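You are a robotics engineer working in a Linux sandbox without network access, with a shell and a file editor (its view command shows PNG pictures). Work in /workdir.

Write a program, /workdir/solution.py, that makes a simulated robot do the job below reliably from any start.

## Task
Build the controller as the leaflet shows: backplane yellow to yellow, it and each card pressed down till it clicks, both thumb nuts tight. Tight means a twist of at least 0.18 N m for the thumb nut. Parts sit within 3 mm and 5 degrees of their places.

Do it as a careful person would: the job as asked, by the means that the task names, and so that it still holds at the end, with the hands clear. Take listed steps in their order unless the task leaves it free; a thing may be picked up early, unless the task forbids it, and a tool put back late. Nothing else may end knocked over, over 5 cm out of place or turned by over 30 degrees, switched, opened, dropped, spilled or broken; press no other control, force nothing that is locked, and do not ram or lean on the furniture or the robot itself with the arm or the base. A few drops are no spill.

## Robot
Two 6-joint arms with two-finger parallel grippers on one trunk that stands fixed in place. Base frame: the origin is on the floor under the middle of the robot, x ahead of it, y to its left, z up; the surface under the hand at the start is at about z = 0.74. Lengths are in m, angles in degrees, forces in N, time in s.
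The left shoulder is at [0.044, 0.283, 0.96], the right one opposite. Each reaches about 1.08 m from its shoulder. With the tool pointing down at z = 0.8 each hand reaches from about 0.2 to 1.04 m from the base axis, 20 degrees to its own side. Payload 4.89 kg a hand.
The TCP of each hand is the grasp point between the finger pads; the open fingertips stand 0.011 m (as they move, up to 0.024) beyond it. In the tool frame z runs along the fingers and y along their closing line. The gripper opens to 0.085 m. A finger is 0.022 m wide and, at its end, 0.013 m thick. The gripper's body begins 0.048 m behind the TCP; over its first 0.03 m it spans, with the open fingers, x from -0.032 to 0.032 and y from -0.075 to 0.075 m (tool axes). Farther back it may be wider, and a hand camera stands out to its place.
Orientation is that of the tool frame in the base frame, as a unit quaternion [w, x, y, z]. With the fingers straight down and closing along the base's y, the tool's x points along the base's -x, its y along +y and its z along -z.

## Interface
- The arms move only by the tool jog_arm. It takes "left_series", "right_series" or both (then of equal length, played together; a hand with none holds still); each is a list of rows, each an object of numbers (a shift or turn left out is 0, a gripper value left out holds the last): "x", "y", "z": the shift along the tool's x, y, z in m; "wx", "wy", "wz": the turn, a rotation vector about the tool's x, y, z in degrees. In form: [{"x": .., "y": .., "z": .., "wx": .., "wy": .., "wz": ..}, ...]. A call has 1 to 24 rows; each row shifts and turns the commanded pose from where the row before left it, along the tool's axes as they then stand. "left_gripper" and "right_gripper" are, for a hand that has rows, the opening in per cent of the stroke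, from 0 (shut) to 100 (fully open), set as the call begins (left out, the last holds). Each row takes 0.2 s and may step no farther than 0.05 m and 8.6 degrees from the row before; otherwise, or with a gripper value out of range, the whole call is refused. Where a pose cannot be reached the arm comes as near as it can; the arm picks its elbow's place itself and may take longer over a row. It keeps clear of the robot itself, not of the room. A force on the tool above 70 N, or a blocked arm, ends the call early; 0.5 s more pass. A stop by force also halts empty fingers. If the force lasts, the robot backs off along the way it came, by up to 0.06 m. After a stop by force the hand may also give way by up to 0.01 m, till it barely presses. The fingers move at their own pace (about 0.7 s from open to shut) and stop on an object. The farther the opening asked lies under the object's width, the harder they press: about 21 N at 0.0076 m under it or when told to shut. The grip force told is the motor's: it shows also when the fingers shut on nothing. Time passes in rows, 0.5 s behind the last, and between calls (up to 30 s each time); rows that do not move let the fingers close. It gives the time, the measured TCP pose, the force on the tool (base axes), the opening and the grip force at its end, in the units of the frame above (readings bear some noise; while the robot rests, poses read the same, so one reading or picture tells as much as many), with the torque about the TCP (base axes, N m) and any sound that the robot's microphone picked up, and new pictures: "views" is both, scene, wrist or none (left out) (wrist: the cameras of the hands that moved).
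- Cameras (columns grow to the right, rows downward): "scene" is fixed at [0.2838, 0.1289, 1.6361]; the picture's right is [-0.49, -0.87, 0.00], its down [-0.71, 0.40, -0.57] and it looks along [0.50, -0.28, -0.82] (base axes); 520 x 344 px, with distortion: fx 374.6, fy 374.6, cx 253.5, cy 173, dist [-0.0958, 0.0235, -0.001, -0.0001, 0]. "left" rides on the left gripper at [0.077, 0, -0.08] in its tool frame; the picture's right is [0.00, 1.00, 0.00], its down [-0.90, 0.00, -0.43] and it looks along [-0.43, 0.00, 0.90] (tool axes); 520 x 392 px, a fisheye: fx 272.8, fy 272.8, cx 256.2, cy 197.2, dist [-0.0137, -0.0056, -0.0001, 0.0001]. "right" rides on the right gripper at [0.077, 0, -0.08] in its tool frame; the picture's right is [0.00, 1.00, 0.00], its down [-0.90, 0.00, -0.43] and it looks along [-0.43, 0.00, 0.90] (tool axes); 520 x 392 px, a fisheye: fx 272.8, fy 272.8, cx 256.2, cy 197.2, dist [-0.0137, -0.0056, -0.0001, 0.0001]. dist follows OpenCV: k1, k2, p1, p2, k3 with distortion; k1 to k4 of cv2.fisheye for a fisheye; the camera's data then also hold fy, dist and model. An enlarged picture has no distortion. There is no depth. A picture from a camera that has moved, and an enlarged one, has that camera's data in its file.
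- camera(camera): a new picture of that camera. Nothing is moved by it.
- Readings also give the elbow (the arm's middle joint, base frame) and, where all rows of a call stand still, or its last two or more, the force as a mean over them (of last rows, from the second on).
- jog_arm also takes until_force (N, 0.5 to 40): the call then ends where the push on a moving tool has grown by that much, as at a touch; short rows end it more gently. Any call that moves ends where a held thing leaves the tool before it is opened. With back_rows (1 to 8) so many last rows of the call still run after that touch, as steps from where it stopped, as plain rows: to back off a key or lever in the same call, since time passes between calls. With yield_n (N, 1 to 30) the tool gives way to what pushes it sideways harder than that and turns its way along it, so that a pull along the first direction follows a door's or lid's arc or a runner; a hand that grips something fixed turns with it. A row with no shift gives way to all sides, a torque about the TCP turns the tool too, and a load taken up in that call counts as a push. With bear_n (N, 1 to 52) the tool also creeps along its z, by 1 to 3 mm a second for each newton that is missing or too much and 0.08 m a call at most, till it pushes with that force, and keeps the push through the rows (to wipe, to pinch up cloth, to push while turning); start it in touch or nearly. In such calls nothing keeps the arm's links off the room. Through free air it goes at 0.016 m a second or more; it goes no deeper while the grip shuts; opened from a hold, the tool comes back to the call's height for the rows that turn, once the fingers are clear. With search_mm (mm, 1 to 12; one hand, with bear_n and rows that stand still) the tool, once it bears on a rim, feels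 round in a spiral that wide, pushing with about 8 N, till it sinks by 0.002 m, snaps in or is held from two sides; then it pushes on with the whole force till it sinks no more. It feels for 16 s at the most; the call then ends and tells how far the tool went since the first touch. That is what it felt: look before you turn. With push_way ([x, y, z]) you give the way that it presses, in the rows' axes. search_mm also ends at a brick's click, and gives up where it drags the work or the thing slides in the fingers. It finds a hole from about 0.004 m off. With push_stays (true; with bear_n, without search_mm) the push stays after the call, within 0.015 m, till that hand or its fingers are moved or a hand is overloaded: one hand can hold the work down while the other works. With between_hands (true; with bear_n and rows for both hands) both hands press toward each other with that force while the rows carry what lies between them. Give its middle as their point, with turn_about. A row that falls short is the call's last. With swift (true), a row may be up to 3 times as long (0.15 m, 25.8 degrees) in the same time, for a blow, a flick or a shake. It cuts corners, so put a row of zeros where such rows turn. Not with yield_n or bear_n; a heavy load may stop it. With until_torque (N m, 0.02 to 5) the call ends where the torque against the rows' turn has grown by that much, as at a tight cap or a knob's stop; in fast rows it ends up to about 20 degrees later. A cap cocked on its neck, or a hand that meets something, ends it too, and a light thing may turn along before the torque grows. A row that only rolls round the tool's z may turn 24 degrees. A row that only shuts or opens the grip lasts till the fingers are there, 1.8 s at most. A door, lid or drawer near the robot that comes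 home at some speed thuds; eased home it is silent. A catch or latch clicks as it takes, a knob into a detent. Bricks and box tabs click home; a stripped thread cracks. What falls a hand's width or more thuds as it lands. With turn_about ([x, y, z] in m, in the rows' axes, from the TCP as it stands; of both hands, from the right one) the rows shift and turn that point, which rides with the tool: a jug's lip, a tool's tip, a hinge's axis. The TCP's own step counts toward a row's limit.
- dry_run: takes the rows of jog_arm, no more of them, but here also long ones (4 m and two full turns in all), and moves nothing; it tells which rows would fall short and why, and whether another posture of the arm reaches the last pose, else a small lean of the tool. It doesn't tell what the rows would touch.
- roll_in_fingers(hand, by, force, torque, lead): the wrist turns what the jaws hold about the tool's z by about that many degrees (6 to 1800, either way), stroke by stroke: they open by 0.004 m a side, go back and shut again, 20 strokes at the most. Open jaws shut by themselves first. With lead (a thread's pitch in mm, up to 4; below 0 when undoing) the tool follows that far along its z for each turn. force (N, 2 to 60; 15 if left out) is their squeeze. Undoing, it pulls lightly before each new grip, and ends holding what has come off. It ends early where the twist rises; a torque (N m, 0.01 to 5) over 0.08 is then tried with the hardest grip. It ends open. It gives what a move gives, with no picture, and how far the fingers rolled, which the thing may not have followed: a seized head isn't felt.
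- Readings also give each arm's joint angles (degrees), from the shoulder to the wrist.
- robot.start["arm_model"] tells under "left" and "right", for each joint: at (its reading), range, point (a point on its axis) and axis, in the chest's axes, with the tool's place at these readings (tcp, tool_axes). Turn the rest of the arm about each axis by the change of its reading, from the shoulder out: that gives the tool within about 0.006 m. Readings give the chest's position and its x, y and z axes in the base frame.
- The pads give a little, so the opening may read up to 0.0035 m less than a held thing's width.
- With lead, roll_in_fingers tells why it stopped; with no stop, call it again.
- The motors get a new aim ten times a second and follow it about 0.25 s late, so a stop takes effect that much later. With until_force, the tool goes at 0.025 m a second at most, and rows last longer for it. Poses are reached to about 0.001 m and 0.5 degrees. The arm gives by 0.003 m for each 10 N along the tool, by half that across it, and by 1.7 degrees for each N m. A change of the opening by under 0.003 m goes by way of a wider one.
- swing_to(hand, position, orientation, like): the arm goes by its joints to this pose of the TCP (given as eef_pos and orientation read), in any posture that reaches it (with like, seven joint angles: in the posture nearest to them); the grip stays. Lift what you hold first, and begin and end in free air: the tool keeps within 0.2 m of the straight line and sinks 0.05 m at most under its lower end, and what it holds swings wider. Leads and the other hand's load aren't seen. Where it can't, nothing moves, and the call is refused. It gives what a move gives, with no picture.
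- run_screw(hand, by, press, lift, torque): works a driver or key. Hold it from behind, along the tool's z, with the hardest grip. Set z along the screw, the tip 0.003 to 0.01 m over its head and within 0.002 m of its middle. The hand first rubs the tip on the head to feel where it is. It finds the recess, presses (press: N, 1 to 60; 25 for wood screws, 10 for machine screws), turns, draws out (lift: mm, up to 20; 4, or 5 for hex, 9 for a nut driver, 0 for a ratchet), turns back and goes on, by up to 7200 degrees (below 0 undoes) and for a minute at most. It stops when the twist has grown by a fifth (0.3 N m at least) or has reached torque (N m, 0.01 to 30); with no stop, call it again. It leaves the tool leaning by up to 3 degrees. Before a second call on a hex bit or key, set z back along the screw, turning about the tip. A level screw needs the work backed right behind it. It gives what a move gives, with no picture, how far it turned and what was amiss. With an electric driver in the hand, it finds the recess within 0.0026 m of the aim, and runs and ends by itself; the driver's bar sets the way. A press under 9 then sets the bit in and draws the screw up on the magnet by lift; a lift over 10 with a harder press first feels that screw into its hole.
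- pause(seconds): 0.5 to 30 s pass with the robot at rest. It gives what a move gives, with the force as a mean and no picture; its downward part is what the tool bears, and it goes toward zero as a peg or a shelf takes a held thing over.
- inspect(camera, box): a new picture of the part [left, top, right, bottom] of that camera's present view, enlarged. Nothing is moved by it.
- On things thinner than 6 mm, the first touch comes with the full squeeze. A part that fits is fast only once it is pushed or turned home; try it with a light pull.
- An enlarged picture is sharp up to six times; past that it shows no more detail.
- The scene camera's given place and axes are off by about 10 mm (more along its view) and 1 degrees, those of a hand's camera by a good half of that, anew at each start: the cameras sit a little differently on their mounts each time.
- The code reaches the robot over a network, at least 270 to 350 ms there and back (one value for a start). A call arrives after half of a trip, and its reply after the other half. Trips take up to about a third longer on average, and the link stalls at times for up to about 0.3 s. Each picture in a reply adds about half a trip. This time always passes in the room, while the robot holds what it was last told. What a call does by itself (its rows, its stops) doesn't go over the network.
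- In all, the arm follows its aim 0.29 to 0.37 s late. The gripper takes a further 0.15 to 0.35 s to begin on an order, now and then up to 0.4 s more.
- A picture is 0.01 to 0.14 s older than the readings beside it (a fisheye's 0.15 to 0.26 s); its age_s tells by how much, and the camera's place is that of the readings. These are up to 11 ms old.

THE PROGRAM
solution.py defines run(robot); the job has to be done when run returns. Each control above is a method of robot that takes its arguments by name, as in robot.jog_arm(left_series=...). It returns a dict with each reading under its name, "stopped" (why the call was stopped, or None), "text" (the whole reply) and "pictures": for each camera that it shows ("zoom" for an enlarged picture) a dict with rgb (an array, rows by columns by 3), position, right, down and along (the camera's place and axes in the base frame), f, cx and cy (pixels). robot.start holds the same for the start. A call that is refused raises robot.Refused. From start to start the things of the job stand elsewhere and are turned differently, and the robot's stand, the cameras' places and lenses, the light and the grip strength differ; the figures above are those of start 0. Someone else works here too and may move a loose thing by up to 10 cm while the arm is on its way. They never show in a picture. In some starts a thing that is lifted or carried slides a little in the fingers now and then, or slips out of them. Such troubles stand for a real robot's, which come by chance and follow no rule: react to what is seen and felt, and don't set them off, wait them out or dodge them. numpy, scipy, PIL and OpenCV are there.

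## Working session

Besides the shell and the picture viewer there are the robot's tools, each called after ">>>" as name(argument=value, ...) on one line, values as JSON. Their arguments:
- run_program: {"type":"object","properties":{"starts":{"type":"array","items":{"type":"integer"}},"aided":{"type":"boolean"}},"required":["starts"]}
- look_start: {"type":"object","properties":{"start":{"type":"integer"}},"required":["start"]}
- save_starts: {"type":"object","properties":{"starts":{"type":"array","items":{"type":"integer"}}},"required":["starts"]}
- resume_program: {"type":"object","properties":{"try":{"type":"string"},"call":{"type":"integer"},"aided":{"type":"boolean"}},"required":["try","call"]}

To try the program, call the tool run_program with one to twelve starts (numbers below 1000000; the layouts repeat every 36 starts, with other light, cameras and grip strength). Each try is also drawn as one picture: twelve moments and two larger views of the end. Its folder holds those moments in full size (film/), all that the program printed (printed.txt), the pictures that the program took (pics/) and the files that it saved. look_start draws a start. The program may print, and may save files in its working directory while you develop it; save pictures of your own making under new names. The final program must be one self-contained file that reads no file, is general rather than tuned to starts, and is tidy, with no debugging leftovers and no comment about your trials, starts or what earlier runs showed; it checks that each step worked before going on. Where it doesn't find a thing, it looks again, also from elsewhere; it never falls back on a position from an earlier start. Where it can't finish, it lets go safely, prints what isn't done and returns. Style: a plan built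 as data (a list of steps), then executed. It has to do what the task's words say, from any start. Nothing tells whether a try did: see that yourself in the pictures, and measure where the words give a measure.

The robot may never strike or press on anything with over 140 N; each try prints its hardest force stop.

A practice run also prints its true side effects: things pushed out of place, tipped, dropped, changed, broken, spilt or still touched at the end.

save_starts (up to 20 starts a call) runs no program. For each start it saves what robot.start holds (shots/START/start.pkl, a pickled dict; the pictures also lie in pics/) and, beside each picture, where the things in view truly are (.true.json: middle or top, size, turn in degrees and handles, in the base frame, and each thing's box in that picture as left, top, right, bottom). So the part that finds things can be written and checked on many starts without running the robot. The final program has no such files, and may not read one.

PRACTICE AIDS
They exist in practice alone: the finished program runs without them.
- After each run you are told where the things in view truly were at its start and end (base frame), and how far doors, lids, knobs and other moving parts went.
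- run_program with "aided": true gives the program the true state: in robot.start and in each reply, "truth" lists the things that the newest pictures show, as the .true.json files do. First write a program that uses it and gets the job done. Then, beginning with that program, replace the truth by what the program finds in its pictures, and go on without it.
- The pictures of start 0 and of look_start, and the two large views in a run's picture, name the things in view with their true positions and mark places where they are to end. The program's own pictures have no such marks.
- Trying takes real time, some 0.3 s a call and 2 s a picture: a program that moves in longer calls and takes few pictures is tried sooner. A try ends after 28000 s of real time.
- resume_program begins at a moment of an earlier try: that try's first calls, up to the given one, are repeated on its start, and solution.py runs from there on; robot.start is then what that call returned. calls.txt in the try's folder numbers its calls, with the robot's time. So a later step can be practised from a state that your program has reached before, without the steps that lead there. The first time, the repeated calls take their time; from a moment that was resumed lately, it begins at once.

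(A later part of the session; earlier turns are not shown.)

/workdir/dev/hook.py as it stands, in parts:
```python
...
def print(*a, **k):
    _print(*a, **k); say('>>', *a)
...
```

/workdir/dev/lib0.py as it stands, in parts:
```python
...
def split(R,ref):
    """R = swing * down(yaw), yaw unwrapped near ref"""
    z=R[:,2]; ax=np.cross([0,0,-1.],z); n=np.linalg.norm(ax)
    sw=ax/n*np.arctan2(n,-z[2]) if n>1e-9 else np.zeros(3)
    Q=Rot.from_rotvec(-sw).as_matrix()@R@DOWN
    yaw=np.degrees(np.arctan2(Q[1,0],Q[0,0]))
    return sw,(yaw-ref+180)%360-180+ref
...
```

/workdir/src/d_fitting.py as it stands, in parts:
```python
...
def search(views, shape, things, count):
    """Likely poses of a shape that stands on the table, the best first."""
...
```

```bash
cd /workdir; sed -n '/install retaining bar/,$p' runs/035_start226/log.txt | cut -c1-220 | head -120; cat dev/sum.py
```

```text
[371 903s v52] == install retaining bar right lean 0 w 18 from [ 894. -642.  740.] yaw -180 tilt 0 to [ 785. -199.  842.] yaw -87 tilt 0 (0s)
[374 908s v53]   fit retaining bar  [ 1.3 -0.8  0.   0.   0.   0.1] sup 0.98 col 0.90 err [ 0.7 -0.2 -0.1] yaw 0.1 tilt 0
[378 918s v54]   fit retaining bar  [ 1.5  0.3 -0.  -0.   0.  -0. ] sup 0.97 col 0.91 err [-0.8 -0.6 -0.2] yaw 0.1 tilt 0
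[381 926s v54]   grip 0 Ft [ 1.3  0.9 -3.3] M [ 1. 17.  2.] w 17.9
[385 935s v55]   fit cage  [-0.5 -0.6  0.  -0.  -0.   0.1] sup 0.91 col 0.00 err [0.3 0.3 0.3] yaw 0.1 tilt 0
[385 935s v55]   fit retaining bar HELD [-0.5  0.   0.2 -0.  -0.4  0.1] sup 0.80 col 0.20 err [-0.9  0.5  0.2] yaw 0.1 tilt 0
[387 942s v55]   touch 7.1 short F [-0.4  0.   0.2]
[393 953s v55]   ease False Ft [-0.   1.2 -8.8] M [ -7.4 -12.4   1. ] w 17.9
[393 953s v55]   down at 17.1
[396 956s v56]   fit cage  [-0.5 -0.5  0.  -0.  -0.   0.1] sup 0.92 col 0.00 err [-0.2  0.7  0.3] yaw 0.2 tilt 0
[396 956s v56]   fit retaining bar HELD [1.9 0.1 2.7 0.  3.8 0. ] sup 0.83 col 0.22 err [-1.5 -0.9  3.5] yaw 0.1 tilt 0
[398 963s v56]   touch 6.7 short F [-0.6 -1.   0.4]
[404 974s v56]   ease False Ft [ 2.9  1.7 -7.9] M [-4.3 -1.2  6.8] w 17.9
[404 974s v56]   down at 16.9
[407 977s v57]   fit cage  [ 0.7  0.   0.  -0.  -0.  -0.1] sup 0.90 col 0.00 err [-0.1  0.1  0.3] yaw 0.0 tilt 0
[407 977s v57]   fit retaining bar HELD [-1.1 -0.1 -0.2  0.   0.4  0. ] sup 0.83 col 0.22 err [-1.4 -0.2  1.6] yaw 0.2 tilt 0
[409 983s v57]   touch 7.4 short F [-0.2  0.3  0. ]
[415 994s v57]   ease True Ft [ 0.5  1.4 -7.8] M [ -6.2 -17.3   0.6] w 17.9
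[416 996s v57]   touch 7.4 short F [-0.4  0.3  0.7]
[422 1006s v57]   ease False Ft [-0.9  1.6 -8.1] M [-7.9 -3.4  0.5] w 17.9
[422 1006s v57]   down at 16.7
[425 1010s v58]   fit cage  [-0.3  1.4  0.  -0.   0.  -0. ] sup 0.91 col 0.00 err [1.2 0.4 0.3] yaw 0.0 tilt 0
[425 1010s v58]   fit retaining bar HELD [-0.7  0.  -0.1  0.   0.1 -0. ] sup 0.80 col 0.21 err [-1.2  0.7  0.8] yaw 0.0 tilt 0
[427 1016s v58]   touch 6.9 short F [-0.6  0.2  0.3]
[433 1027s v58]   ease True Ft [ 0.4  1.7 -7.9] M [-10.5 -12.6   1.3] w 17.9
[434 1028s v58]   touch 6.9 short F [ 0.9 -0.4  1.6]
[439 1037s v58]   ease False Ft [ 1.   1.5 -8.3] M [-7.9  1.6 -2.6] w 17.9
[439 1037s v58]   down at 17.0
[442 1040s v59]   fit cage  [ 0.2 -1.4  0.  -0.  -0.   0. ] sup 0.88 col 0.00 err [-0.2  0.1  0.3] yaw 0.1 tilt 0
[442 1040s v59]   fit retaining bar HELD [ 0.1 -0.  -0.  -0.   0.2  0. ] sup 0.80 col 0.22 err [-1.7  0.3  0. ] yaw 0.0 tilt 0
[444 1048s v59]   touch 6.6 short F [ 1.  -1.1  0.5]
[450 1058s v59]   ease False Ft [ 1.7  1.2 -7.9] M [-11.1 -15.6  -1.8] w 17.9
[450 1058s v59]   down at 16.7
[453 1062s v60]   fit cage  [ 0.4  0.7  0.  -0.  -0.   0. ] sup 0.90 col 0.00 err [ 0.5 -0.2  0.3] yaw 0.1 tilt 0
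[453 1062s v60]   fit retaining bar HELD [-0.1  0.   0.   0.  -0.  -0. ] sup 0.81 col 0.20 err [-1.2  0.2  1.9] yaw 0.0 tilt 0
[455 1068s v60]   touch 6.1 short F [0.  0.7 0.3]
[461 1079s v60]   ease True Ft [ 0.8  1.3 -7.8] M [ -9.4 -14.5   2.3] w 17.9
[462 1081s v60]   touch 6.1 short F [-0.1  0.6 -0.2]
[468 1091s v60]   ease False Ft [ 1.7 -1.  -8.3] M [-5.1  1.7 -0.4] w 17.9
[468 1091s v60]   down at 15.6
[471 1095s v61]   fit cage  [-0.6 -0.6  0.  -0.   0.  -0.1] sup 0.90 col 0.00 err [-0.1  0.3  0.3] yaw 0.0 tilt 0
[471 1095s v61]   fit retaining bar HELD [2.2 0.  0.9 0.  3.1 0. ] sup 0.87 col 0.22 err [-0.3 -1.7  0.8] yaw 0.1 tilt 0
[473 1102s v61]   touch 5.7 short F [-0.6  0.   0.5]
[479 1112s v61]   ease False Ft [ 2.1  1.3 -8.5] M [ -8.3 -20.4   2. ] w 17.9
[479 1112s v61]   down at 15.9
[482 1116s v62]   fit cage  [ 0.2 -0.3  0.  -0.   0.   0. ] sup 0.88 col 0.00 err [-0.3  0.1  0.3] yaw 0.1 tilt 0
[482 1116s v62]   fit retaining bar HELD [-1.7  0.  -0.2 -0.   0.3 -0. ] sup 0.84 col 0.22 err [-1.  -0.9 -0.5] yaw -0.0 tilt 0
[484 1123s v62]   touch 5.0 short F [-0.9 -1.  -0.2]
[490 1134s v62]   ease False Ft [ 1.2  1.4 -8. ] M [ -9.5 -15.5   1.7] w 17.9
[490 1134s v62]   down at 14.7
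[491 1136s v62] >> Trouble: the retaining bar doesn't go in.
[491 1136s v62] == lay retaining bar right lean 8 w 18 from [ 791. -196.  862.] yaw -87 tilt 0 to [ 804. -551.  759.] yaw 136 tilt 11 (5s) rescue
[496 1155s v62]   grip 28 Ft [-0.1 -0.3  0.4] M [ 2.1 -3.5  0.1] w 28.2
[508 1175s v67]     ranked [(1.25, 179), (1.25, 179), (1.24, 1), (1.2, 179), (1.19, 1)] 13s
[508 1175s v67]     ranked [(1.2, 179), (1.2, 179), (1.2, 179), (1.2, 179), (1.2, 179)] 32s
[508 1175s v67]   guesses retaining bar at [ 804.4 -552.1  790. ]: ['[ 806. -552.  750.] yaw 136 tilt 179', '[ 809. -556.  775.] yaw 136 tilt 168', '[ 787. -564.  756.] yaw 136 tilt 69'] 81s
[518 1220s v72]     ranked [(1.24, 1), (1.24, 1), (1.24, 1), (1.24, 1), (1.24, 1)] 7s
[518 1220s v72]   confirm retaining bar True [ 805. -552.  740.] yaw 136 tilt 0 holder None err [ 1.5  0.  -0.1] yaw -0.0 tilt 0 7s
[518 1220s v72] == install retaining bar right lean 0 w 18 from [ 805. -552.  740.] yaw 136 tilt 0 to [ 785. -198.  842.] yaw -87 tilt 0 (0s)
[520 1231s v73]   fit retaining bar  [-0.4  1.1 -0.  -0.   0.  -0.1] sup 0.98 col 0.90 err [ 1.  -1.  -0.2] yaw -0.1 tilt 0
[524 1241s v74]   fit retaining bar  [-0.2 -0.6 -0.  -0.   0.  -0. ] sup 0.97 col 1.00 err [ 1.5 -0.7 -0.2] yaw -0.1 tilt 0
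[527 1248s v74]   grip 0 Ft [-0.2 -0.5 -0.5] M [-3.9 23.3  5. ] w 17.8
[531 1258s v75]   fit cage  [ 0.3 -0.1 -0.  -0.   0.  -0.1] sup 0.93 col 0.00 err [0.5 0.3 0.2] yaw 0.0 tilt 0
[531 1258s v75]   fit retaining bar HELD [ 1.4 -0.   0.   0.   0.2  0.1] sup 0.82 col 0.21 err [-0.4 -0.7 -0.2] yaw 0.2 tilt 0
[533 1266s v75]   touch 4.5 short F [-0.6 -0.4 -0.9]
[539 1277s v75]   ease True Ft [0.1 0.  1.3] M [-2.2  3.9 -4. ] w 17.8
[540 1280s v75]   touch 5.6 short F [-1.  -0.8  0.6]
[546 1291s v75]   ease True Ft [-0.2  0.6 -5.6] M [-12.6  -7.6   3. ] w 17.8
[547 1292s v75]   touch 5.6 short F [0.3 0.4 0.8]
[553 1303s v75]   ease False Ft [ 1.   0.8 -8.3] M [-11.6  -8.6  -3. ] w 17.8
[553 1303s v75]   down at -1.0
[554 1306s v75]   grip 28 Ft [ 0.3  0.2 -0.6] M [-2.1  2.9 -0. ] w 28.5
[555 1308s v75] == install thumb nut left lean 0 w 27 from [876. 330. 740.] yaw 120 tilt 0 to [778. -75. 858.] yaw 93 tilt 0 (1s)
[559 1318s v76]   fit thumb nut  [ 1.1 -0.4 -0.   0.  -0.   0. ] sup 0.74 col 0.92 err [ 0.7  0.4 -0.2] yaw 54.0 tilt 0
[563 1328s v77]   fit thumb nut  [-0.1  1.1 -0.   0.  -0.   0. ] sup 0.93 col 0.92 err [-0.2 -0.3 -0.2] yaw 54.0 tilt 0
[566 1336s v77]   grip 0 Ft [-0.7  0.1 -0.6] M [-2.  1. -1.] w 26.9
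[570 1346s v78]   fit cage  [-0.4 -0.1  0.  -0.  -0.  -0.1] sup 0.87 col 0.97 err [0.3 0.7 0.3] yaw -0.1 tilt 0
[570 1346s v78]   fit thumb nut HELD [-0.3 -0.4  0.2  0.1 -0.  -0. ] sup 0.94 col 0.91 err [ 1.3 -0.1  0.8] yaw 54.0 tilt 0
[572 1353s v78]   touch 5.1 short F [0.7 0.2 0.7]
[578 1364s v78]   ease True Ft [ 1.   0.6 -7.7] M [1.4 2.7 5. ] w 26.9
[579 1365s v78]   down at -2.2
[581 1371s v78]   caught Ft [ 1.  -1.4  5.6] M [-9.6 -7.5 -2. ] w 25.9
[583 1436s v78]    ! fingers rolled: 970.0
[584 1500s v78]    ! fingers rolled: 900.0
[585 1522s v78]    ! fingers rolled: 0.0 stopped: the twist at the wrist rose to the torque asked for
[586 1523s v78]   grip 40 Ft [-0.  -0.3  0.5] M [4.  0.8 3. ] w 39.2
[587 1525s v78] == install thumb nut right lean 0 w 27 from [731. 170. 740.] yaw -0 tilt 0 to [ 791. -322.  858.] yaw -27 tilt 0 (1s)
[592 1540s v79]   fit thumb nut  [ 2.6  1.   0.  -0.  -0.   0. ] sup 0.65 col 0.05 err [ 0.5 -0.1 -0.2] yaw 70.0 tilt 0
[597 1547s v81]   find thumb nut True [733. 169. 740.] yaw -0 tilt 0 1s
[597 1547s v81] >> Trouble: the thumb nut lay elsewhere.
[597 1547s v81] == install thumb nut right lean 0 w 27 from [733. 169. 740.] yaw -0 tilt 0 to [ 791. -322.  858.] yaw -27 tilt 0 (1s)
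[599 1552s v82]   fit thumb nut  [ 0.8  0.6 -0.   0.   0.   0. ] sup 0.68 col 0.05 err [ 0.9 -1.2 -0.2] yaw 70.0 tilt 0
[604 1560s v84]   find thumb nut True [733. 171. 740.] yaw -0 tilt 0 0s
[604 1560s v84] >> Trouble: the thumb nut lay elsewhere.
[604 1560s v84] == install thumb nut right lean 0 w 27 from [733. 171. 740.] yaw -0 tilt 0 to [ 791. -322.  858.] yaw -27 tilt 0 (1s)
[606 1565s v85]   fit thumb nut  [ 2.3  0.8  0.  -0.   0.   0. ] sup 0.66 col 0.13 err [ 2.4  0.3 -0.2] yaw 70.0 tilt 0
[610 1574s v86]   fit thumb nut  [-1.5 -1.3  0.   0.  -0.   0. ] sup 0.88 col 0.89 err [ 0.9 -1.  -0.2] yaw 70.0 tilt 0
[613 1582s v86]   grip 0 Ft [ 0.6 -0.3 -0.7] M [-1.6  1.5  1. ] w 26.6
[618 1593s v87]   fit cage  [ 1.2 -0.5  0.   0.   0.   0.2] sup 0.75 col 0.00 err [-0.2 -0.6  0.3] yaw 0.1 tilt 0
[618 1593s v87]   fit thumb nut HELD [ 0.2  0.1  0.5  0.1 -0.3  0. ] sup 0.82 col 0.92 err [-0.  -3.1 -0.8] yaw 70.0 tilt 0
[620 1600s v87]   touch 5.6 short F [-0.3 -1.  -2.5]
[626 1610s v87]   ease True Ft [ 0.1 -0.2 -6.2] M [ 7.1  0.2 -3. ] w 26.6
[627 1612s v87]   touch 5.6 short F [0.  0.4 0.7]
[632 1620s v87]   ease False Ft [ 0.6 -0.1 -9.5] M [5.7 5.4 0. ] w 26.6
[632 1620s v87]   down at 0.3
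[634 1626s v87]   caught Ft [-3.9  0.1  3.8] M [-9.   0.4 -1. ] w 26.2
[636 1693s v87]    ! fingers rolled: 970.0
[637 1757s v87]    ! fingers rolled: 900.0
[638 1779s v87]    ! fingers rolled: 0.0 stopped: the twist at the wrist rose to the torque asked for
[639 1780s v87]   grip 40 Ft [ 0.8 -0.4 -0.4] M [ 0.5 -1.9  3. ] w 40.3
[642 1787s v87] >> The controller is built.
import sys,glob,re
# sum.py runprefix [pattern]
for f in sorted(glob.glob(f'/workdir/runs/{sys.argv[1]}*/log.txt'),key=lambda f:int(re.search(r'start(\d+)',f).group(1))):
    out=[];L=open(f).read().split('\n');full=len(sys.argv)>2
    for l in L:
        m=re.match(r'\[(\d+) (\d+)s v(-?\d+)\] (.*)',l)
        if not m:
            if 'Error' in l: out.append(l)
            continue
        c,t,v,x=m.groups();x=x.strip()
        sh=lambda s:s.replace(' card','').replace('thumb ','').replace('retaining ','').replace(' cassette','').replace('air ','')
        if x.startswith('== install'): out.append(sh(re.match(r'== install (.*?) (left|right)',x).group(1))[:3]+('*' if 'rescue' in x else ''))
        elif x.startswith('== none'): out.append('NONE')
        elif x.startswith('=='): out.append(sh('-'.join(re.match(r'== (\w+) (.*?) (left|right)',x).groups()[:2])))
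        elif x.startswith('DROP'): out.append(f'\n   DROP@v{v}')
        elif x.startswith('confirm'):
            k=re.search(r'(True|False) .* tilt (\d+) holder (.*?) (?:err \[(.*?)\] yaw (\S+) tilt (\d+))? ?\d+s',x);e=k.group(4)
            e=f' e{sum(float(a)**2 for a in e.split())**.5:.0f} t{k.group(2)}/{k.group(6)}' if e else ' e?'
            out.append(f"<v{v} {'ok' if k.group(1)=='True' else 'no'}{e}{'' if k.group(3)=='None' else ' '+k.group(3).split()[-1]}>")
        elif x.startswith('>> Trouble'): out.append('['+sh(x[12:-1]).replace('the part slipped out of the fingers','slip').replace('the ','')[:45]+']')
        elif x.startswith(('>> Stopped','>> The con','CAPPED','CAUGHT','WINDOW')): out.append(x+f' {t}s')
        elif x.startswith('>> Not'): out.append(x[:60])
        elif x.startswith('strays'): out.append('strays')
        elif 'pop' in x: out.append('POP')
        elif x.startswith('down at') and float(x.split()[-1])>20: out.append('^')
    print(f.split('/')[-2],' '.join(out))
```

```bash
cd /workdir; grep -n -i "STUD\|^BAR\|^NUT" src/b_shapes.py; sed -n '/^BAR/,/^NUT/p' src/b_shapes.py; python3 - <<'E'
import glob,re,collections
st=collections.defaultdict(list)
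for f in sorted(glob.glob('/workdir/runs/0[23]*/log.txt')):
    cur=None
    for l in open(f):
        m=re.search(r'== (install|park) (.*?) (left|right)',l)
        if '==' in l:
            cur=None
            if m: cur=[f.split('/')[-2]]; st[m.group(1)+' '+('card' if 'card' in m.group(2) else m.group(2))].append(cur)
        if cur is not None and 'pressed' in l: cur=None
        if cur is not None and 'grip' in l and 'grip 0' not in l and len(cur)>1: cur=None
        m=re.search(r'down at (\S+)',l)
        if m and cur is not None: cur.append(float(m.group(1)))
for k,v in st.items():
    n=collections.Counter(len(c)-1 for c in v)
    print(k,sorted(n.items()))
    for c in v:
        if len(c)>3: print('    ',c)
E
```

```text
102:FAN_SLOT, FILTER_SLOT, STUD = 78, 104, 124
114:    return Shape(frame + shifted([box(3, 3, (101, 118))], (-STUD, STUD)), outline(frame) + marks,
148:    return Shape(solid, outline(solid) + ring(-STUD, 9.7, 3.9, 8) + ring(STUD, 9.7, 3.9, 8),
install backplane [(0, 12), (1, 72), (2, 1)]
install card [(0, 46), (1, 395), (2, 11), (3, 4)]
     ['029_start19', 28.4, 34.3, 13.0]
     ['030_start146', 37.0, 37.4, 12.9]
     ['030_start146', 34.5, 35.7, 13.0]
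     ['030_start154', 35.6, 36.6, 12.8]
install air filter [(0, 8), (1, 48), (2, 8), (3, 3), (4, 1), (6, 1)]
     ['028_start7', 53.0, 50.2, 50.4, 49.7, 50.2, 17.8]
     ['030_start146', 50.3, 48.0, 18.0]
     ['030_start162', 50.1, 49.7, 17.9]
     ['030_start174', 49.7, 49.0, 46.6, 15.0]
     ['030_start175', 42.7, 50.2, 18.0]
install fan cassette [(0, 5), (1, 55), (2, 6)]
install retaining bar [(0, 10), (1, 55), (2, 1), (3, 1), (5, 1), (8, 1)]
     ['030_start162', 16.4, -6.0, -0.3]
     ['032_start187', 17.0, 15.6, 14.7, 15.0, -0.0]
     ['035_start226', 17.1, 16.9, 16.7, 17.0, 16.7, 15.6, 15.9, 14.7]
install thumb nut [(0, 42), (1, 96), (2, 11), (3, 4), (4, 1), (9, 1)]
     ['028_start0', -6.0, -6.7, -6.0]
     ['028_start0', -7.4, -5.9, -8.1, -1.8]
     ['028_start7', -7.2, -8.6, -6.6]
     ['029_start17', 6.2, 5.5, 0.8]
     ['032_start185', -6.0, -6.0, -0.3]
     ['032_start190', -0.2, -5.9, -7.0, -6.0, -6.0, -11.1, -6.1, -6.0, -6.1]
park card [(1, 5)]
park air filter [(1, 1), (3, 1)]
     ['029_start22', 35.1, 36.8, 18.0]
```

```bash
cd /workdir; sed -n 98,184p src/b_shapes.py; for r in 032_start187 030_start162; do echo == $r; sed -n '/install retaining bar/,/install thumb/p' runs/$r/log.txt | cut -c1-200 | grep -v "touch\|ease True"; done; echo == 190;  sed -n '/install thumb/,$p' runs/032_start190/log.txt | cut -c1-200 | grep -v "touch\|ease True" | head -70
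```

```text
# Each part's origin is the middle of its underside. In the finished controller all parts lie as
# the cage does: x along it, away from its yellow end.
CARD_SLOTS = (-98, -70, -42, -14, 14, 42)
FAN_SLOT, FILTER_SLOT, STUD = 78, 104, 124
RACK_SLOTS, STAND_SLOTS = (-85, -51, -17, 17, 51, 85), (25, -25)
HOLDER_FLOOR, HOLDER_ENTRY, HOLDER_DROP = 5, 32, 13


def cage_shape():
    frame = [box(130, 58, (0.5, 6.5)), *mirrored("y", box(130, (54, 58), (45.3, 57))),
             *mirrored("x", box((118.3, 130), 54, (6.5, 57)), box((118.3, 130), 10.7, (57, 101.3))),
             *shifted(mirrored("y", box(4.6, (46.4, 53.8), (6.5, 58.2))), CARD_SLOTS + (FAN_SLOT, FILTER_SLOT)),
             box((-116.8, -113), 45, (6.5, 12)), box((56, 60), 45, (6.5, 12)),
             *mirrored("y", box((-113, 56), (41.1, 45), (6.5, 12)))]
    marks = [((x + side, -58, 57), (x + side, -54, 57)) for x in CARD_SLOTS for side in (-9, 9)]
    return Shape(frame + shifted([box(3, 3, (101, 118))], (-STUD, STUD)), outline(frame) + marks,
                 yellow=spots([-124], [-45, -35, -25, 25, 35, 45], 57))


def holder_shape(length, slots):
    guides = shifted(mirrored("y", box(4.8, (46, 53.8), (4.2, 39))), slots)
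    return Shape([box(length, 56, (0, 4.2)), *mirrored("y", box(11.4, (56, 77.3), (0, 2))), *guides],
                 dark=spots([5 - length, 0, length - 5], [-45, -20, 20, 45], 4.2), white=spots([-7, 7], [-72, 72], 2))


def card_shape(colour, parts_depth):
    board, handle = box(0.9, 49.8, (8.5, 73)), box(5.8, 23.6, (69.7, 86.6))
    tab, parts = box(0.9, (-35, 22.5), (0, 8.5)), box((0.9, parts_depth), 33, (17, 56))
    coloured = (spots([0], [-16, -8, 0, 8, 16], 86.6) + spots([-5.8], [-12, -6, 0, 6, 12], 80)
                + spots([-0.9, 0.9], [-42, 42], 30) + spots([-0.9, 0.9], [-42, 42], 64))
    return Shape([handle, board, tab, parts], outline([handle, board]), 5.0, **{colour: coloured})


def cassette_shape(thickness, colour):
    handle, body = box(min(thickness, 5.9), 23.5, (79.2, 93.4)), box(thickness, 43.8, (0, 79.2))
    coloured = (spots([0], [-16, 0, 16], 93.4) + spots([0], [-35, 35], 79.2)
                + spots([-thickness, thickness], [-40, 40], 10) + spots([-thickness, thickness], [-40, 40], 55))
    return Shape([handle, body, *mirrored("y", box(0.8, (43.8, 50), (2, 69.5)))], spacing=5.0, **{colour: coloured})


def backplane_shape():
    solid = [box(83.8, 41, (0, 1.6)), *shifted([box(5.3, (-38.4, 26.4), (1.6, 11.2))], range(-70, 71, 28))]
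    slots = [((x + side, -34, 11.2), (x + side, 22, 11.2)) for x in range(-70, 71, 28) for side in (-1.5, 1.5)]
    return Shape(solid, outline(solid) + slots, yellow=spots([-80], range(-30, 31, 15), 1.6),
                 green=spots(range(-56, 57, 28), [-25, 0, 35], 1.6))


def bar_shape():
    solid = [box(135, 8.9, (0, 9.7))]
    return Shape(solid, outline(solid) + ring(-STUD, 9.7, 3.9, 8) + ring(STUD, 9.7, 3.9, 8),
                 even=spots(range(-105, 106, 15), [0], 9.7), bare=spots(range(-120, 121, 20), [-26, 26], 0))


def nut_shape():
    wheel = [box(x, y, (5, 13.6)) for x, y in ((12.2, 4.5), (4.5, 12.2), (9.1, 9.1))]
    rings = [ring(0, z, *size) for z, *size in ((13.6, 13.4, 16), (5, 13.4, 16), (13.6, 3.5, 8), (0, 6.5), (0, 3.5, 8))]
    return Shape(wheel + [box(4.4, 4.4, (0, 5))], sum(rings, []),
                 yellow=[point for z in (13.6, 5) for point, _ in ring(0, z, 9.5, 6)])


def pads_shape():
    """The pads of the open fingers and the rim of the palm, in the tool frame."""
    lines = np.array([((11, 49.2, -26.4), (11, 49.2, 7)), ((11, 44.1, -26.4), (11, 44.1, 7)),
                      ((-11, 42.7, -24.4), (-11, 42.7, 7)), ((-7, 42.7, 11.1), (7, 42.7, 11.1)),
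                      ((8.7, 44.2, 10.6), (8.7, 49.2, 10.6)), ((11, 44.5, -26.4), (11, 49.7, -26.4)),
                      ((15, 10, -52.1), (15, 19, -52.1))])
    return Shape([box(1, 1, (-200, -199))], [*lines, *(lines * [1, -1, 1])], 4.0)


CAGE, BACKPLANE, BAR, NUT, PADS = cage_shape(), backplane_shape(), bar_shape(), nut_shape(), pads_shape()
RACK, STAND = holder_shape(102, RACK_SLOTS), holder_shape(50, STAND_SLOTS)
FAN, FILTER = cassette_shape(8.8, "dark"), cassette_shape(3.9, "orange")
CARDS = {colour: card_shape(colour, depth)
         for colour, depth in (("red", 12), ("blue", 4), ("white", 4), ("green", 4), ("yellow", 11))}
LOADED_RACK = functools.reduce(lambda rack, slot: rack.holding(CARDS["blue"], slot), RACK_SLOTS, RACK)
LOADED_STAND = STAND.holding(FAN, STAND_SLOTS[0]).holding(FILTER, STAND_SLOTS[1], "orange")
FULL_CAGE = Shape([box(130, 58, (0, 60)), box(110, 50, (60, 90)), box(135, 24, (90, 112))])


def hand_in_view(opening):
    """Boxes that cover what the fingers and the palm hide from the hand's own camera."""
    inner, tip = opening / 2 + 0.3, fingertip(opening)
    return np.array(mirrored("y", box(12, (inner, inner + 7.5), (-20, tip + 1)),
                             box(12, (inner + 7, inner + 14), (-20, tip - 4)),
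                             box(19, (inner - 0.12 * opening, inner + 42), (-80, tip - 38)))
                    + [box(16, 45, (-80, -51))])
== 032_start187
[334 790s v40] == install retaining bar left lean 15 w 18 from [937. 165. 740.] yaw 100 tilt 0 to [ 784. -166.  842.] yaw -168 tilt 0 (0s)
[338 800s v41]   fit retaining bar  [-0.  -0.2 -0.   0.  -0.  -0.1] sup 0.93 col 0.96 err [ 1.  -1.1 -0.2] yaw -0.1 tilt 0
[342 810s v42]   fit retaining bar  [ 0.5  0.9 -0.   0.   0.  -0. ] sup 0.88 col 0.66 err [ 0.  -0.7 -0.2] yaw -0.2 tilt 0
[345 818s v42]   grip 0 Ft [ 0.3 -0.5  0. ] M [-0.9 -2.1 -0.8] w 18.1
[349 828s v43]   fit cage  [ 1.  -1.2 -0.  -0.  -0.  -0.1] sup 0.89 col 0.93 err [ 1.3 -1.2  0.2] yaw -0.4 tilt 0
[349 828s v43]   fit retaining bar HELD [-1.1  0.1 -0.8 -0.   0.2 -0.2] sup 0.88 col 0.07 err [-2.6 -2.  -0. ] yaw -0.5 tilt 0
[364 858s v43]   ease False Ft [-1.8 -0.3 -8.3] M [ 1.4 15.3  5.8] w 18.1
[364 858s v43]   down at 17.0
[367 861s v44]   fit cage  [-1.2 -0.7  0.   0.   0.   0. ] sup 0.86 col 0.92 err [ 0.3 -2.1  0.3] yaw -0.4 tilt 0
[367 861s v44]   fit retaining bar HELD [ 0.  -0.1  0.  -0.  -0.1  0.1] sup 0.89 col 0.06 err [-3.7 -2.1  1.9] yaw -0.3 tilt 0
[382 891s v44]   ease False Ft [-2.   2.6 -8.7] M [-9.9  7.8  8.8] w 18.1
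[382 891s v44]   down at 15.6
[385 895s v45]   fit cage  [ 0.1  1.4  0.  -0.  -0.   0. ] sup 0.89 col 0.93 err [ 0.  -0.7  0.3] yaw -0.3 tilt 0
[385 895s v45]   fit retaining bar HELD [ 0.  -0.   0.2 -0.   0.2  0. ] sup 0.90 col 0.03 err [-2.7 -2.  -0.1] yaw -0.3 tilt 0
[400 927s v45]   ease False Ft [-1.9  0.8 -8.6] M [-2.3 41.   8.9] w 18.1
[400 927s v45]   down at 14.7
[403 930s v46]   fit cage  [-0.2 -0.6 -0.  -0.  -0.  -0. ] sup 0.88 col 0.92 err [-0.1 -1.3  0.2] yaw -0.4 tilt 0
[403 930s v46]   fit retaining bar HELD [ 0.   0.   0.1 -0.  -0.   0. ] sup 0.91 col 0.03 err [-2.  -1.6 -1.2] yaw -0.3 tilt 0
[411 949s v46]   ease False Ft [-1.   1.1 -8. ] M [-1.5 -8.4 -0.6] w 18.1
[411 949s v46]   down at 15.0
[414 952s v47]   fit cage  [ 0.5  1.  -0.  -0.  -0.  -0. ] sup 0.88 col 0.91 err [ 0.2 -0.2  0.2] yaw -0.4 tilt 0
[414 952s v47]   fit retaining bar HELD [ 0.   0.   0.1 -0.  -0.   0. ] sup 0.93 col 0.02 err [-1.  -1.4 -0. ] yaw -0.4 tilt 0
[437 999s v47]   ease False Ft [-2.2 -0.4 -8.2] M [ 1.5 39.8  5.8] w 18.1
[437 999s v47]   down at -0.0
[438 1001s v47]   grip 28 Ft [ 0.4  0.2 -0.7] M [-0.8 -2.2 -0.8] w 28.4
[439 1004s v47] == install thumb nut left lean 0 w 27 from [652.  37. 740.] yaw -0 tilt 0 to [ 663. -191.  858.] yaw -8 tilt 0 (1s)
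== 030_start162
[350 782s v44] == install retaining bar left lean 5 w 18 from [915.  65. 740.] yaw 88 tilt 0 to [ 768. -128.  842.] yaw 87 tilt 0 (0s)
[355 796s v45]   fit retaining bar  [ 1.9  0.1 -0.   0.  -0.   0. ] sup 0.89 col 1.00 err [-0.5 -0.6 -0.2] yaw -0.3 tilt 0
[359 805s v46]   fit retaining bar  [-0.8 -0.3 -0.  -0.  -0.  -0.1] sup 0.93 col 0.97 err [-0.2 -1.5 -0.2] yaw -0.3 tilt 0
[362 812s v46]   grip 0 Ft [-0.6 -0.2 -1.2] M [ 3.9 -3.2 -0.3] w 17.8
[366 819s v47]   fit cage  [ 0.1 -0.2 -0.   0.   0.1 -0.1] sup 0.90 col 0.00 err [-1.3  0.7  0.2] yaw -0.4 tilt 0
[366 819s v47]   fit retaining bar HELD [ 1.9  0.1 -0.6  0.   0.3  0.2] sup 0.90 col 0.21 err [2.6 0.5 1.3] yaw -0.2 tilt 0
[374 836s v47]   ease False Ft [-1.5 -1.9 -8. ] M [ 3.7 11.8 -1.3] w 17.8
[374 836s v47]   down at 16.4
[377 839s v48]   fit cage  [-1.2 -0.2 -0.  -0.   0.   0.1] sup 0.91 col 0.00 err [-1.1 -0.5  0.2] yaw -0.4 tilt 0
[377 839s v48]   fit retaining bar HELD [-0.1  0.1  0.2  0.   0.3 -0.1] sup 0.91 col 0.14 err [1.6 0.6 0.1] yaw 0.5 tilt 0
[393 870s v48]   down at -6.0
[396 874s v49]   fit cage  [ 1.4 -0.6  0.  -0.   0.   0. ] sup 0.93 col 0.00 err [-0.4  0.9  0.3] yaw -0.3 tilt 0
[396 874s v49]   fit retaining bar HELD [-0.  -0.  -0.1  0.   0.1  0.1] sup 0.92 col 0.20 err [ 1.9  0.5 -1.3] yaw 0.7 tilt 0
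[420 919s v49]   ease False Ft [-0.8 -1.4 -8.8] M [ 7.6  1.5 -6.6] w 17.8
[420 919s v49]   down at -0.3
[421 921s v49]   grip 28 Ft [ 0.7  0.6 -1.2] M [-4.3 -0.7 -2.7] w 28.3
[422 923s v49] == install thumb nut right lean 0 w 27 from [696.  78. 740.] yaw -0 tilt 0 to [ 761. -252.  858.] yaw -13 tilt 0 (0s)
== 190
[474 1126s v66] == install thumb nut left lean 0 w 27 from [876. 330. 740.] yaw 120 tilt 0 to [775. -71. 858.] yaw 94 tilt 0 (0s)
[478 1136s v67]   fit thumb nut  [-1.7 -0.2 -0.   0.  -0.   0. ] sup 0.72 col 0.89 err [-0.3 -0.3 -0.2] yaw 54.0 tilt 0
[482 1145s v68]   fit thumb nut  [ 1.1 -0.5 -0.   0.  -0.   0. ] sup 0.93 col 0.92 err [-0.4  0.9 -0.2] yaw 54.0 tilt 0
[485 1153s v68]   grip 0 Ft [-0.4  0.2  0.1] M [-3. -0.  1.] w 26.9
[489 1162s v69]   fit cage  [-0.1  0.3  0.  -0.   0.  -0.1] sup 0.79 col 0.95 err [-0.  -0.4  0.3] yaw -0.1 tilt 0
[489 1162s v69]   fit thumb nut HELD [ 0.3  0.3 -0.1 -0.  -0.  -0. ] sup 0.65 col 0.89 err [-0.4  1.4  3.6] yaw 54.0 tilt 1
[497 1178s v69]   ease False Ft [ 0.8 -0.2 -8.3] M [-2.3  2.2  8. ] w 26.4
[497 1178s v69]   down at 2.1
[499 1184s v69]   caught Ft [2.4 0.7 5.2] M [-14.   2.  -4.] w 26.4
[501 1251s v69]    ! fingers rolled: 970.0
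[502 1316s v69]    ! fingers rolled: 900.0
[503 1338s v69]    ! fingers rolled: 0.0 stopped: the twist at the wrist rose to the torque asked for
[504 1339s v69]   grip 40 Ft [0.  0.  0.2] M [ 1.  2. -2.] w 39.1
[505 1341s v69] == install thumb nut right lean 0 w 27 from [731. 170. 740.] yaw -0 tilt 0 to [ 792. -318.  858.] yaw -26 tilt 0 (0s)
[509 1354s v70]   fit thumb nut  [ 0.3  2.2  0.   0.   0.  -0. ] sup 0.65 col 0.89 err [-1.6  1.3 -0.2] yaw 70.0 tilt 0
[513 1364s v71]   fit thumb nut  [ 0.4 -1.5  0.   0.  -0.  -0. ] sup 0.90 col 0.87 err [-1.1 -0.2 -0.2] yaw 70.0 tilt 0
[516 1372s v71]   grip 0 Ft [ 0.1  0.7 -4.7] M [-2.6  1.2  2. ] w 27.0
[521 1383s v72]   fit cage  [-1.3 -0.2  0.  -0.  -0.   0.4] sup 0.68 col 0.00 err [0.7 0.9 0.3] yaw 0.4 tilt 0
[521 1383s v72]   fit thumb nut HELD [ 0.  -0.1  0.1  0.   0.  -0. ] sup 0.33 col 0.89 err [-2.7  2.6  1.6] yaw 70.9 tilt 0
[528 1397s v72]   ease False Ft [ 1.3  0.1 -8.3] M [-3.7  3.4  4. ] w 27.0
[528 1397s v72]   down at -0.2
[534 1410s v73]   fit cage  [ 0.7 -0.8  0.  -0.  -0.   0.1] sup 0.73 col 0.00 err [-0.   0.1  0.3] yaw 0.5 tilt 0
[534 1410s v73]   fit thumb nut HELD [ 1.2  0.4 -6.  -0.  -0.  -0. ] sup 0.38 col 0.82 err [-2.1 -0.7 -6.1] yaw 70.4 tilt 0
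[542 1428s v73]   ease False Ft [ 4.2  0.5 -9.8] M [-0.2  8.1 -0. ] w 27.0
[542 1428s v73]   down at -5.9
[545 1431s v74]   fit cage  [-0.6  0.5  0.  -0.  -0.   0.2] sup 0.70 col 0.00 err [-0.6  0.8  0.3] yaw 0.7 tilt 0
[545 1431s v74]   fit thumb nut HELD [-0.8 -0.3 -0.1 -0.  -0.   0. ] sup 0.47 col 0.83 err [-1.3 -0.4 -6.3] yaw 72.5 tilt 0
[553 1448s v74]   ease False Ft [ 2.8 -2.6 -8.2] M [1.6 6.9 3. ] w 27.0
[553 1448s v74]   down at -7.0
[556 1452s v75]   fit cage  [ 1.4  1.7  0.  -0.  -0.   0.2] sup 0.73 col 0.00 err [ 0.2 -0.5  0.3] yaw 0.8 tilt 0
[556 1452s v75]   fit thumb nut HELD [-0.1 -0.1  0.  -0.  -0.   0. ] sup 0.50 col 0.82 err [-0.7  0.1 -6.2] yaw 72.7 tilt 0
[559 1459s v75]   down at -6.0
[562 1462s v76]   fit cage  [-0.7 -0.5  0.   0.   0.  -0.3] sup 0.68 col 0.00 err [-0.4  0.2  0.3] yaw 0.5 tilt 0
[562 1462s v76]   fit thumb nut HELD [ 0.  0. -0. -0. -0.  0.] sup 0.42 col 0.83 err [-0.4 -0.1 -6.2] yaw 72.8 tilt 0
[564 1468s v76]   down at -6.0
[567 1472s v77]   fit cage  [-0.5 -1.8 -0.   0.   0.   0.4] sup 0.76 col 0.00 err [-2.2  0.5  0.2] yaw 0.9 tilt 0
[567 1472s v77]   fit thumb nut HELD [-0.1 -0.   0.  -0.  -0.   0. ] sup 0.47 col 0.83 err [-0.7  0.6 -6.2] yaw 72.5 tilt 0
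[575 1489s v77]   down at -11.1
[578 1492s v78]   fit cage  [ 0.7  1.3  0.  -0.  -0.  -0.2] sup 0.76 col 0.00 err [ 0.2 -1.   0.3] yaw 0.7 tilt 0
[578 1492s v78]   fit thumb nut HELD [ 0.  0. -0. -0. -0.  0.] sup 0.48 col 0.83 err [-0.6 -2.  -7.2] yaw 72.9 tilt 0
[580 1498s v78]   down at -6.1
[583 1502s v79]   fit cage  [-0.9 -0.3 -0.  -0.   0.  -0.1] sup 0.74 col 0.00 err [-0.2 -0.2  0.2] yaw 0.6 tilt 0
[583 1502s v79]   fit thumb nut HELD [-0.1 -0.   0.  -0.  -0.   0. ] sup 0.46 col 0.82 err [-1.8  0.3 -7.2] yaw 72.7 tilt 0
[585 1508s v79]   down at -6.0
[588 1511s v80]   fit cage  [-0.4  0.4  0.  -0.  -0.  -0.1] sup 0.72 col 0.00 err [0.2 0.3 0.3] yaw 0.6 tilt 0
[588 1511s v80]   fit thumb nut HELD [-0.1  0.  -0.  -0.  -0.   0. ] sup 0.52 col 0.81 err [-1.2  0.3 -7.2] yaw 72.6 tilt 0
[590 1518s v80]   down at -6.1
[591 1519s v80] >> Trouble: the thumb nut doesn't go in.
[591 1519s v80] == lay thumb nut right lean 0 w 27 from [ 793. -314.  866.] yaw -25 tilt 0 to [ 786. -408.  740.] yaw 0 tilt 0 (1s) rescue
[596 1532s v80]   grip 40 Ft [-0.2  0.3  0.6] M [ 0.3 -0.9 -0. ] w 40.5
[597 1534s v80] == install thumb nut right lean 0 w 27 from [ 786. -408.  740.] yaw -0 tilt 0 to [ 794. -316.  858.] yaw -5 tilt 0 (0s)
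[600 1540s v81]   fit thumb nut  [ 0.9  1.1  0.  -0.   0.  -0. ] sup 0.72 col 0.97 err [-0.2  1.1 -0.2] yaw 73.0 tilt 0
[604 1550s v82]   fit thumb nut  [ 0.1 -1.   0.   0.  -0.   0. ] sup 0.90 col 0.90 err [-0.1  0.1 -0.2] yaw 73.0 tilt 0
[607 1557s v82]   grip 0 Ft [ 0.2 -0.2  1. ] M [-2. -1. -1.] w 25.9
[610 1563s v82]    ! stopped in row 8 (right hand): the held thing left the tool; the commanded pose is now the measured one
[610 1563s v82] >> Trouble: the part slipped out of the fingers.
[611 1565s v82]   grip 40 Ft [-0.3  0.2  0.6] M [2.1 0.8 2. ] w 40.1
[622 1581s v87]     ranked [(1.05, 5), (1.0, 1), (1.0, 4), (0.99, 2), (0.96, 5)] 9s
[622 1581s v87]     ranked [(1.03, 5), (1.03, 5), (1.03, 5), (1.01, 4), (1.0, 4)] 4s
[622 1581s v87]   guesses thumb nut at [ 812.4 -336.6  790. ]: ['[ 815. -383.  738.] yaw 56 tilt 5'] 38s
[632 1626s v92]     ranked [(1.04, 4), (1.02, 4), (1.02, 4), (1.02, 4), (0.79, 176)] 2s
[632 1626s v92]   confirm thumb nut True [ 814. -384.  740.] yaw 71 tilt 0 holder None err [-1.   0.6 -0.2] yaw -32.6 tilt 0 2s
[632 1626s v92] == install thumb nut right lean 0 w 27 from [ 814. -384.  740.] yaw 71 tilt 0 to [ 793. -316.  858.] yaw -5 tilt 0 (0s)
[634 1632s v93]   fit thumb nut  [-0.5 -0.2 -0.   0.   0.   0. ] sup 0.77 col 0.89 err [-1.   0.  -0.2] yaw -32.6 tilt 0
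[638 1642s v94]   fit thumb nut  [-1.3  0.2  0.   0.   0.  -0. ] sup 0.81 col 0.94 err [-1.6 -1.1 -0.2] yaw -32.6 tilt 0
[641 1649s v94]   grip 0 Ft [ 0.5  0.3 -0.1] M [ 0.3  0.9 -3. ] w 27.0
[643 1654s v94]    ! stopped in row 4 (right hand): the held thing left the tool; the commanded pose is now the measured one
[643 1654s v94] >> Trouble: the part slipped out of the fingers.
[644 1655s v94]   grip 40 Ft [-0.6 -0.2  0.2] M [ 1.3  0.6 -2. ] w 40.0
[655 1673s v99]     ranked [(1.04, 88), (1.04, 87), (1.04, 87), (1.04, 87), (1.01, 87)] 10s
```

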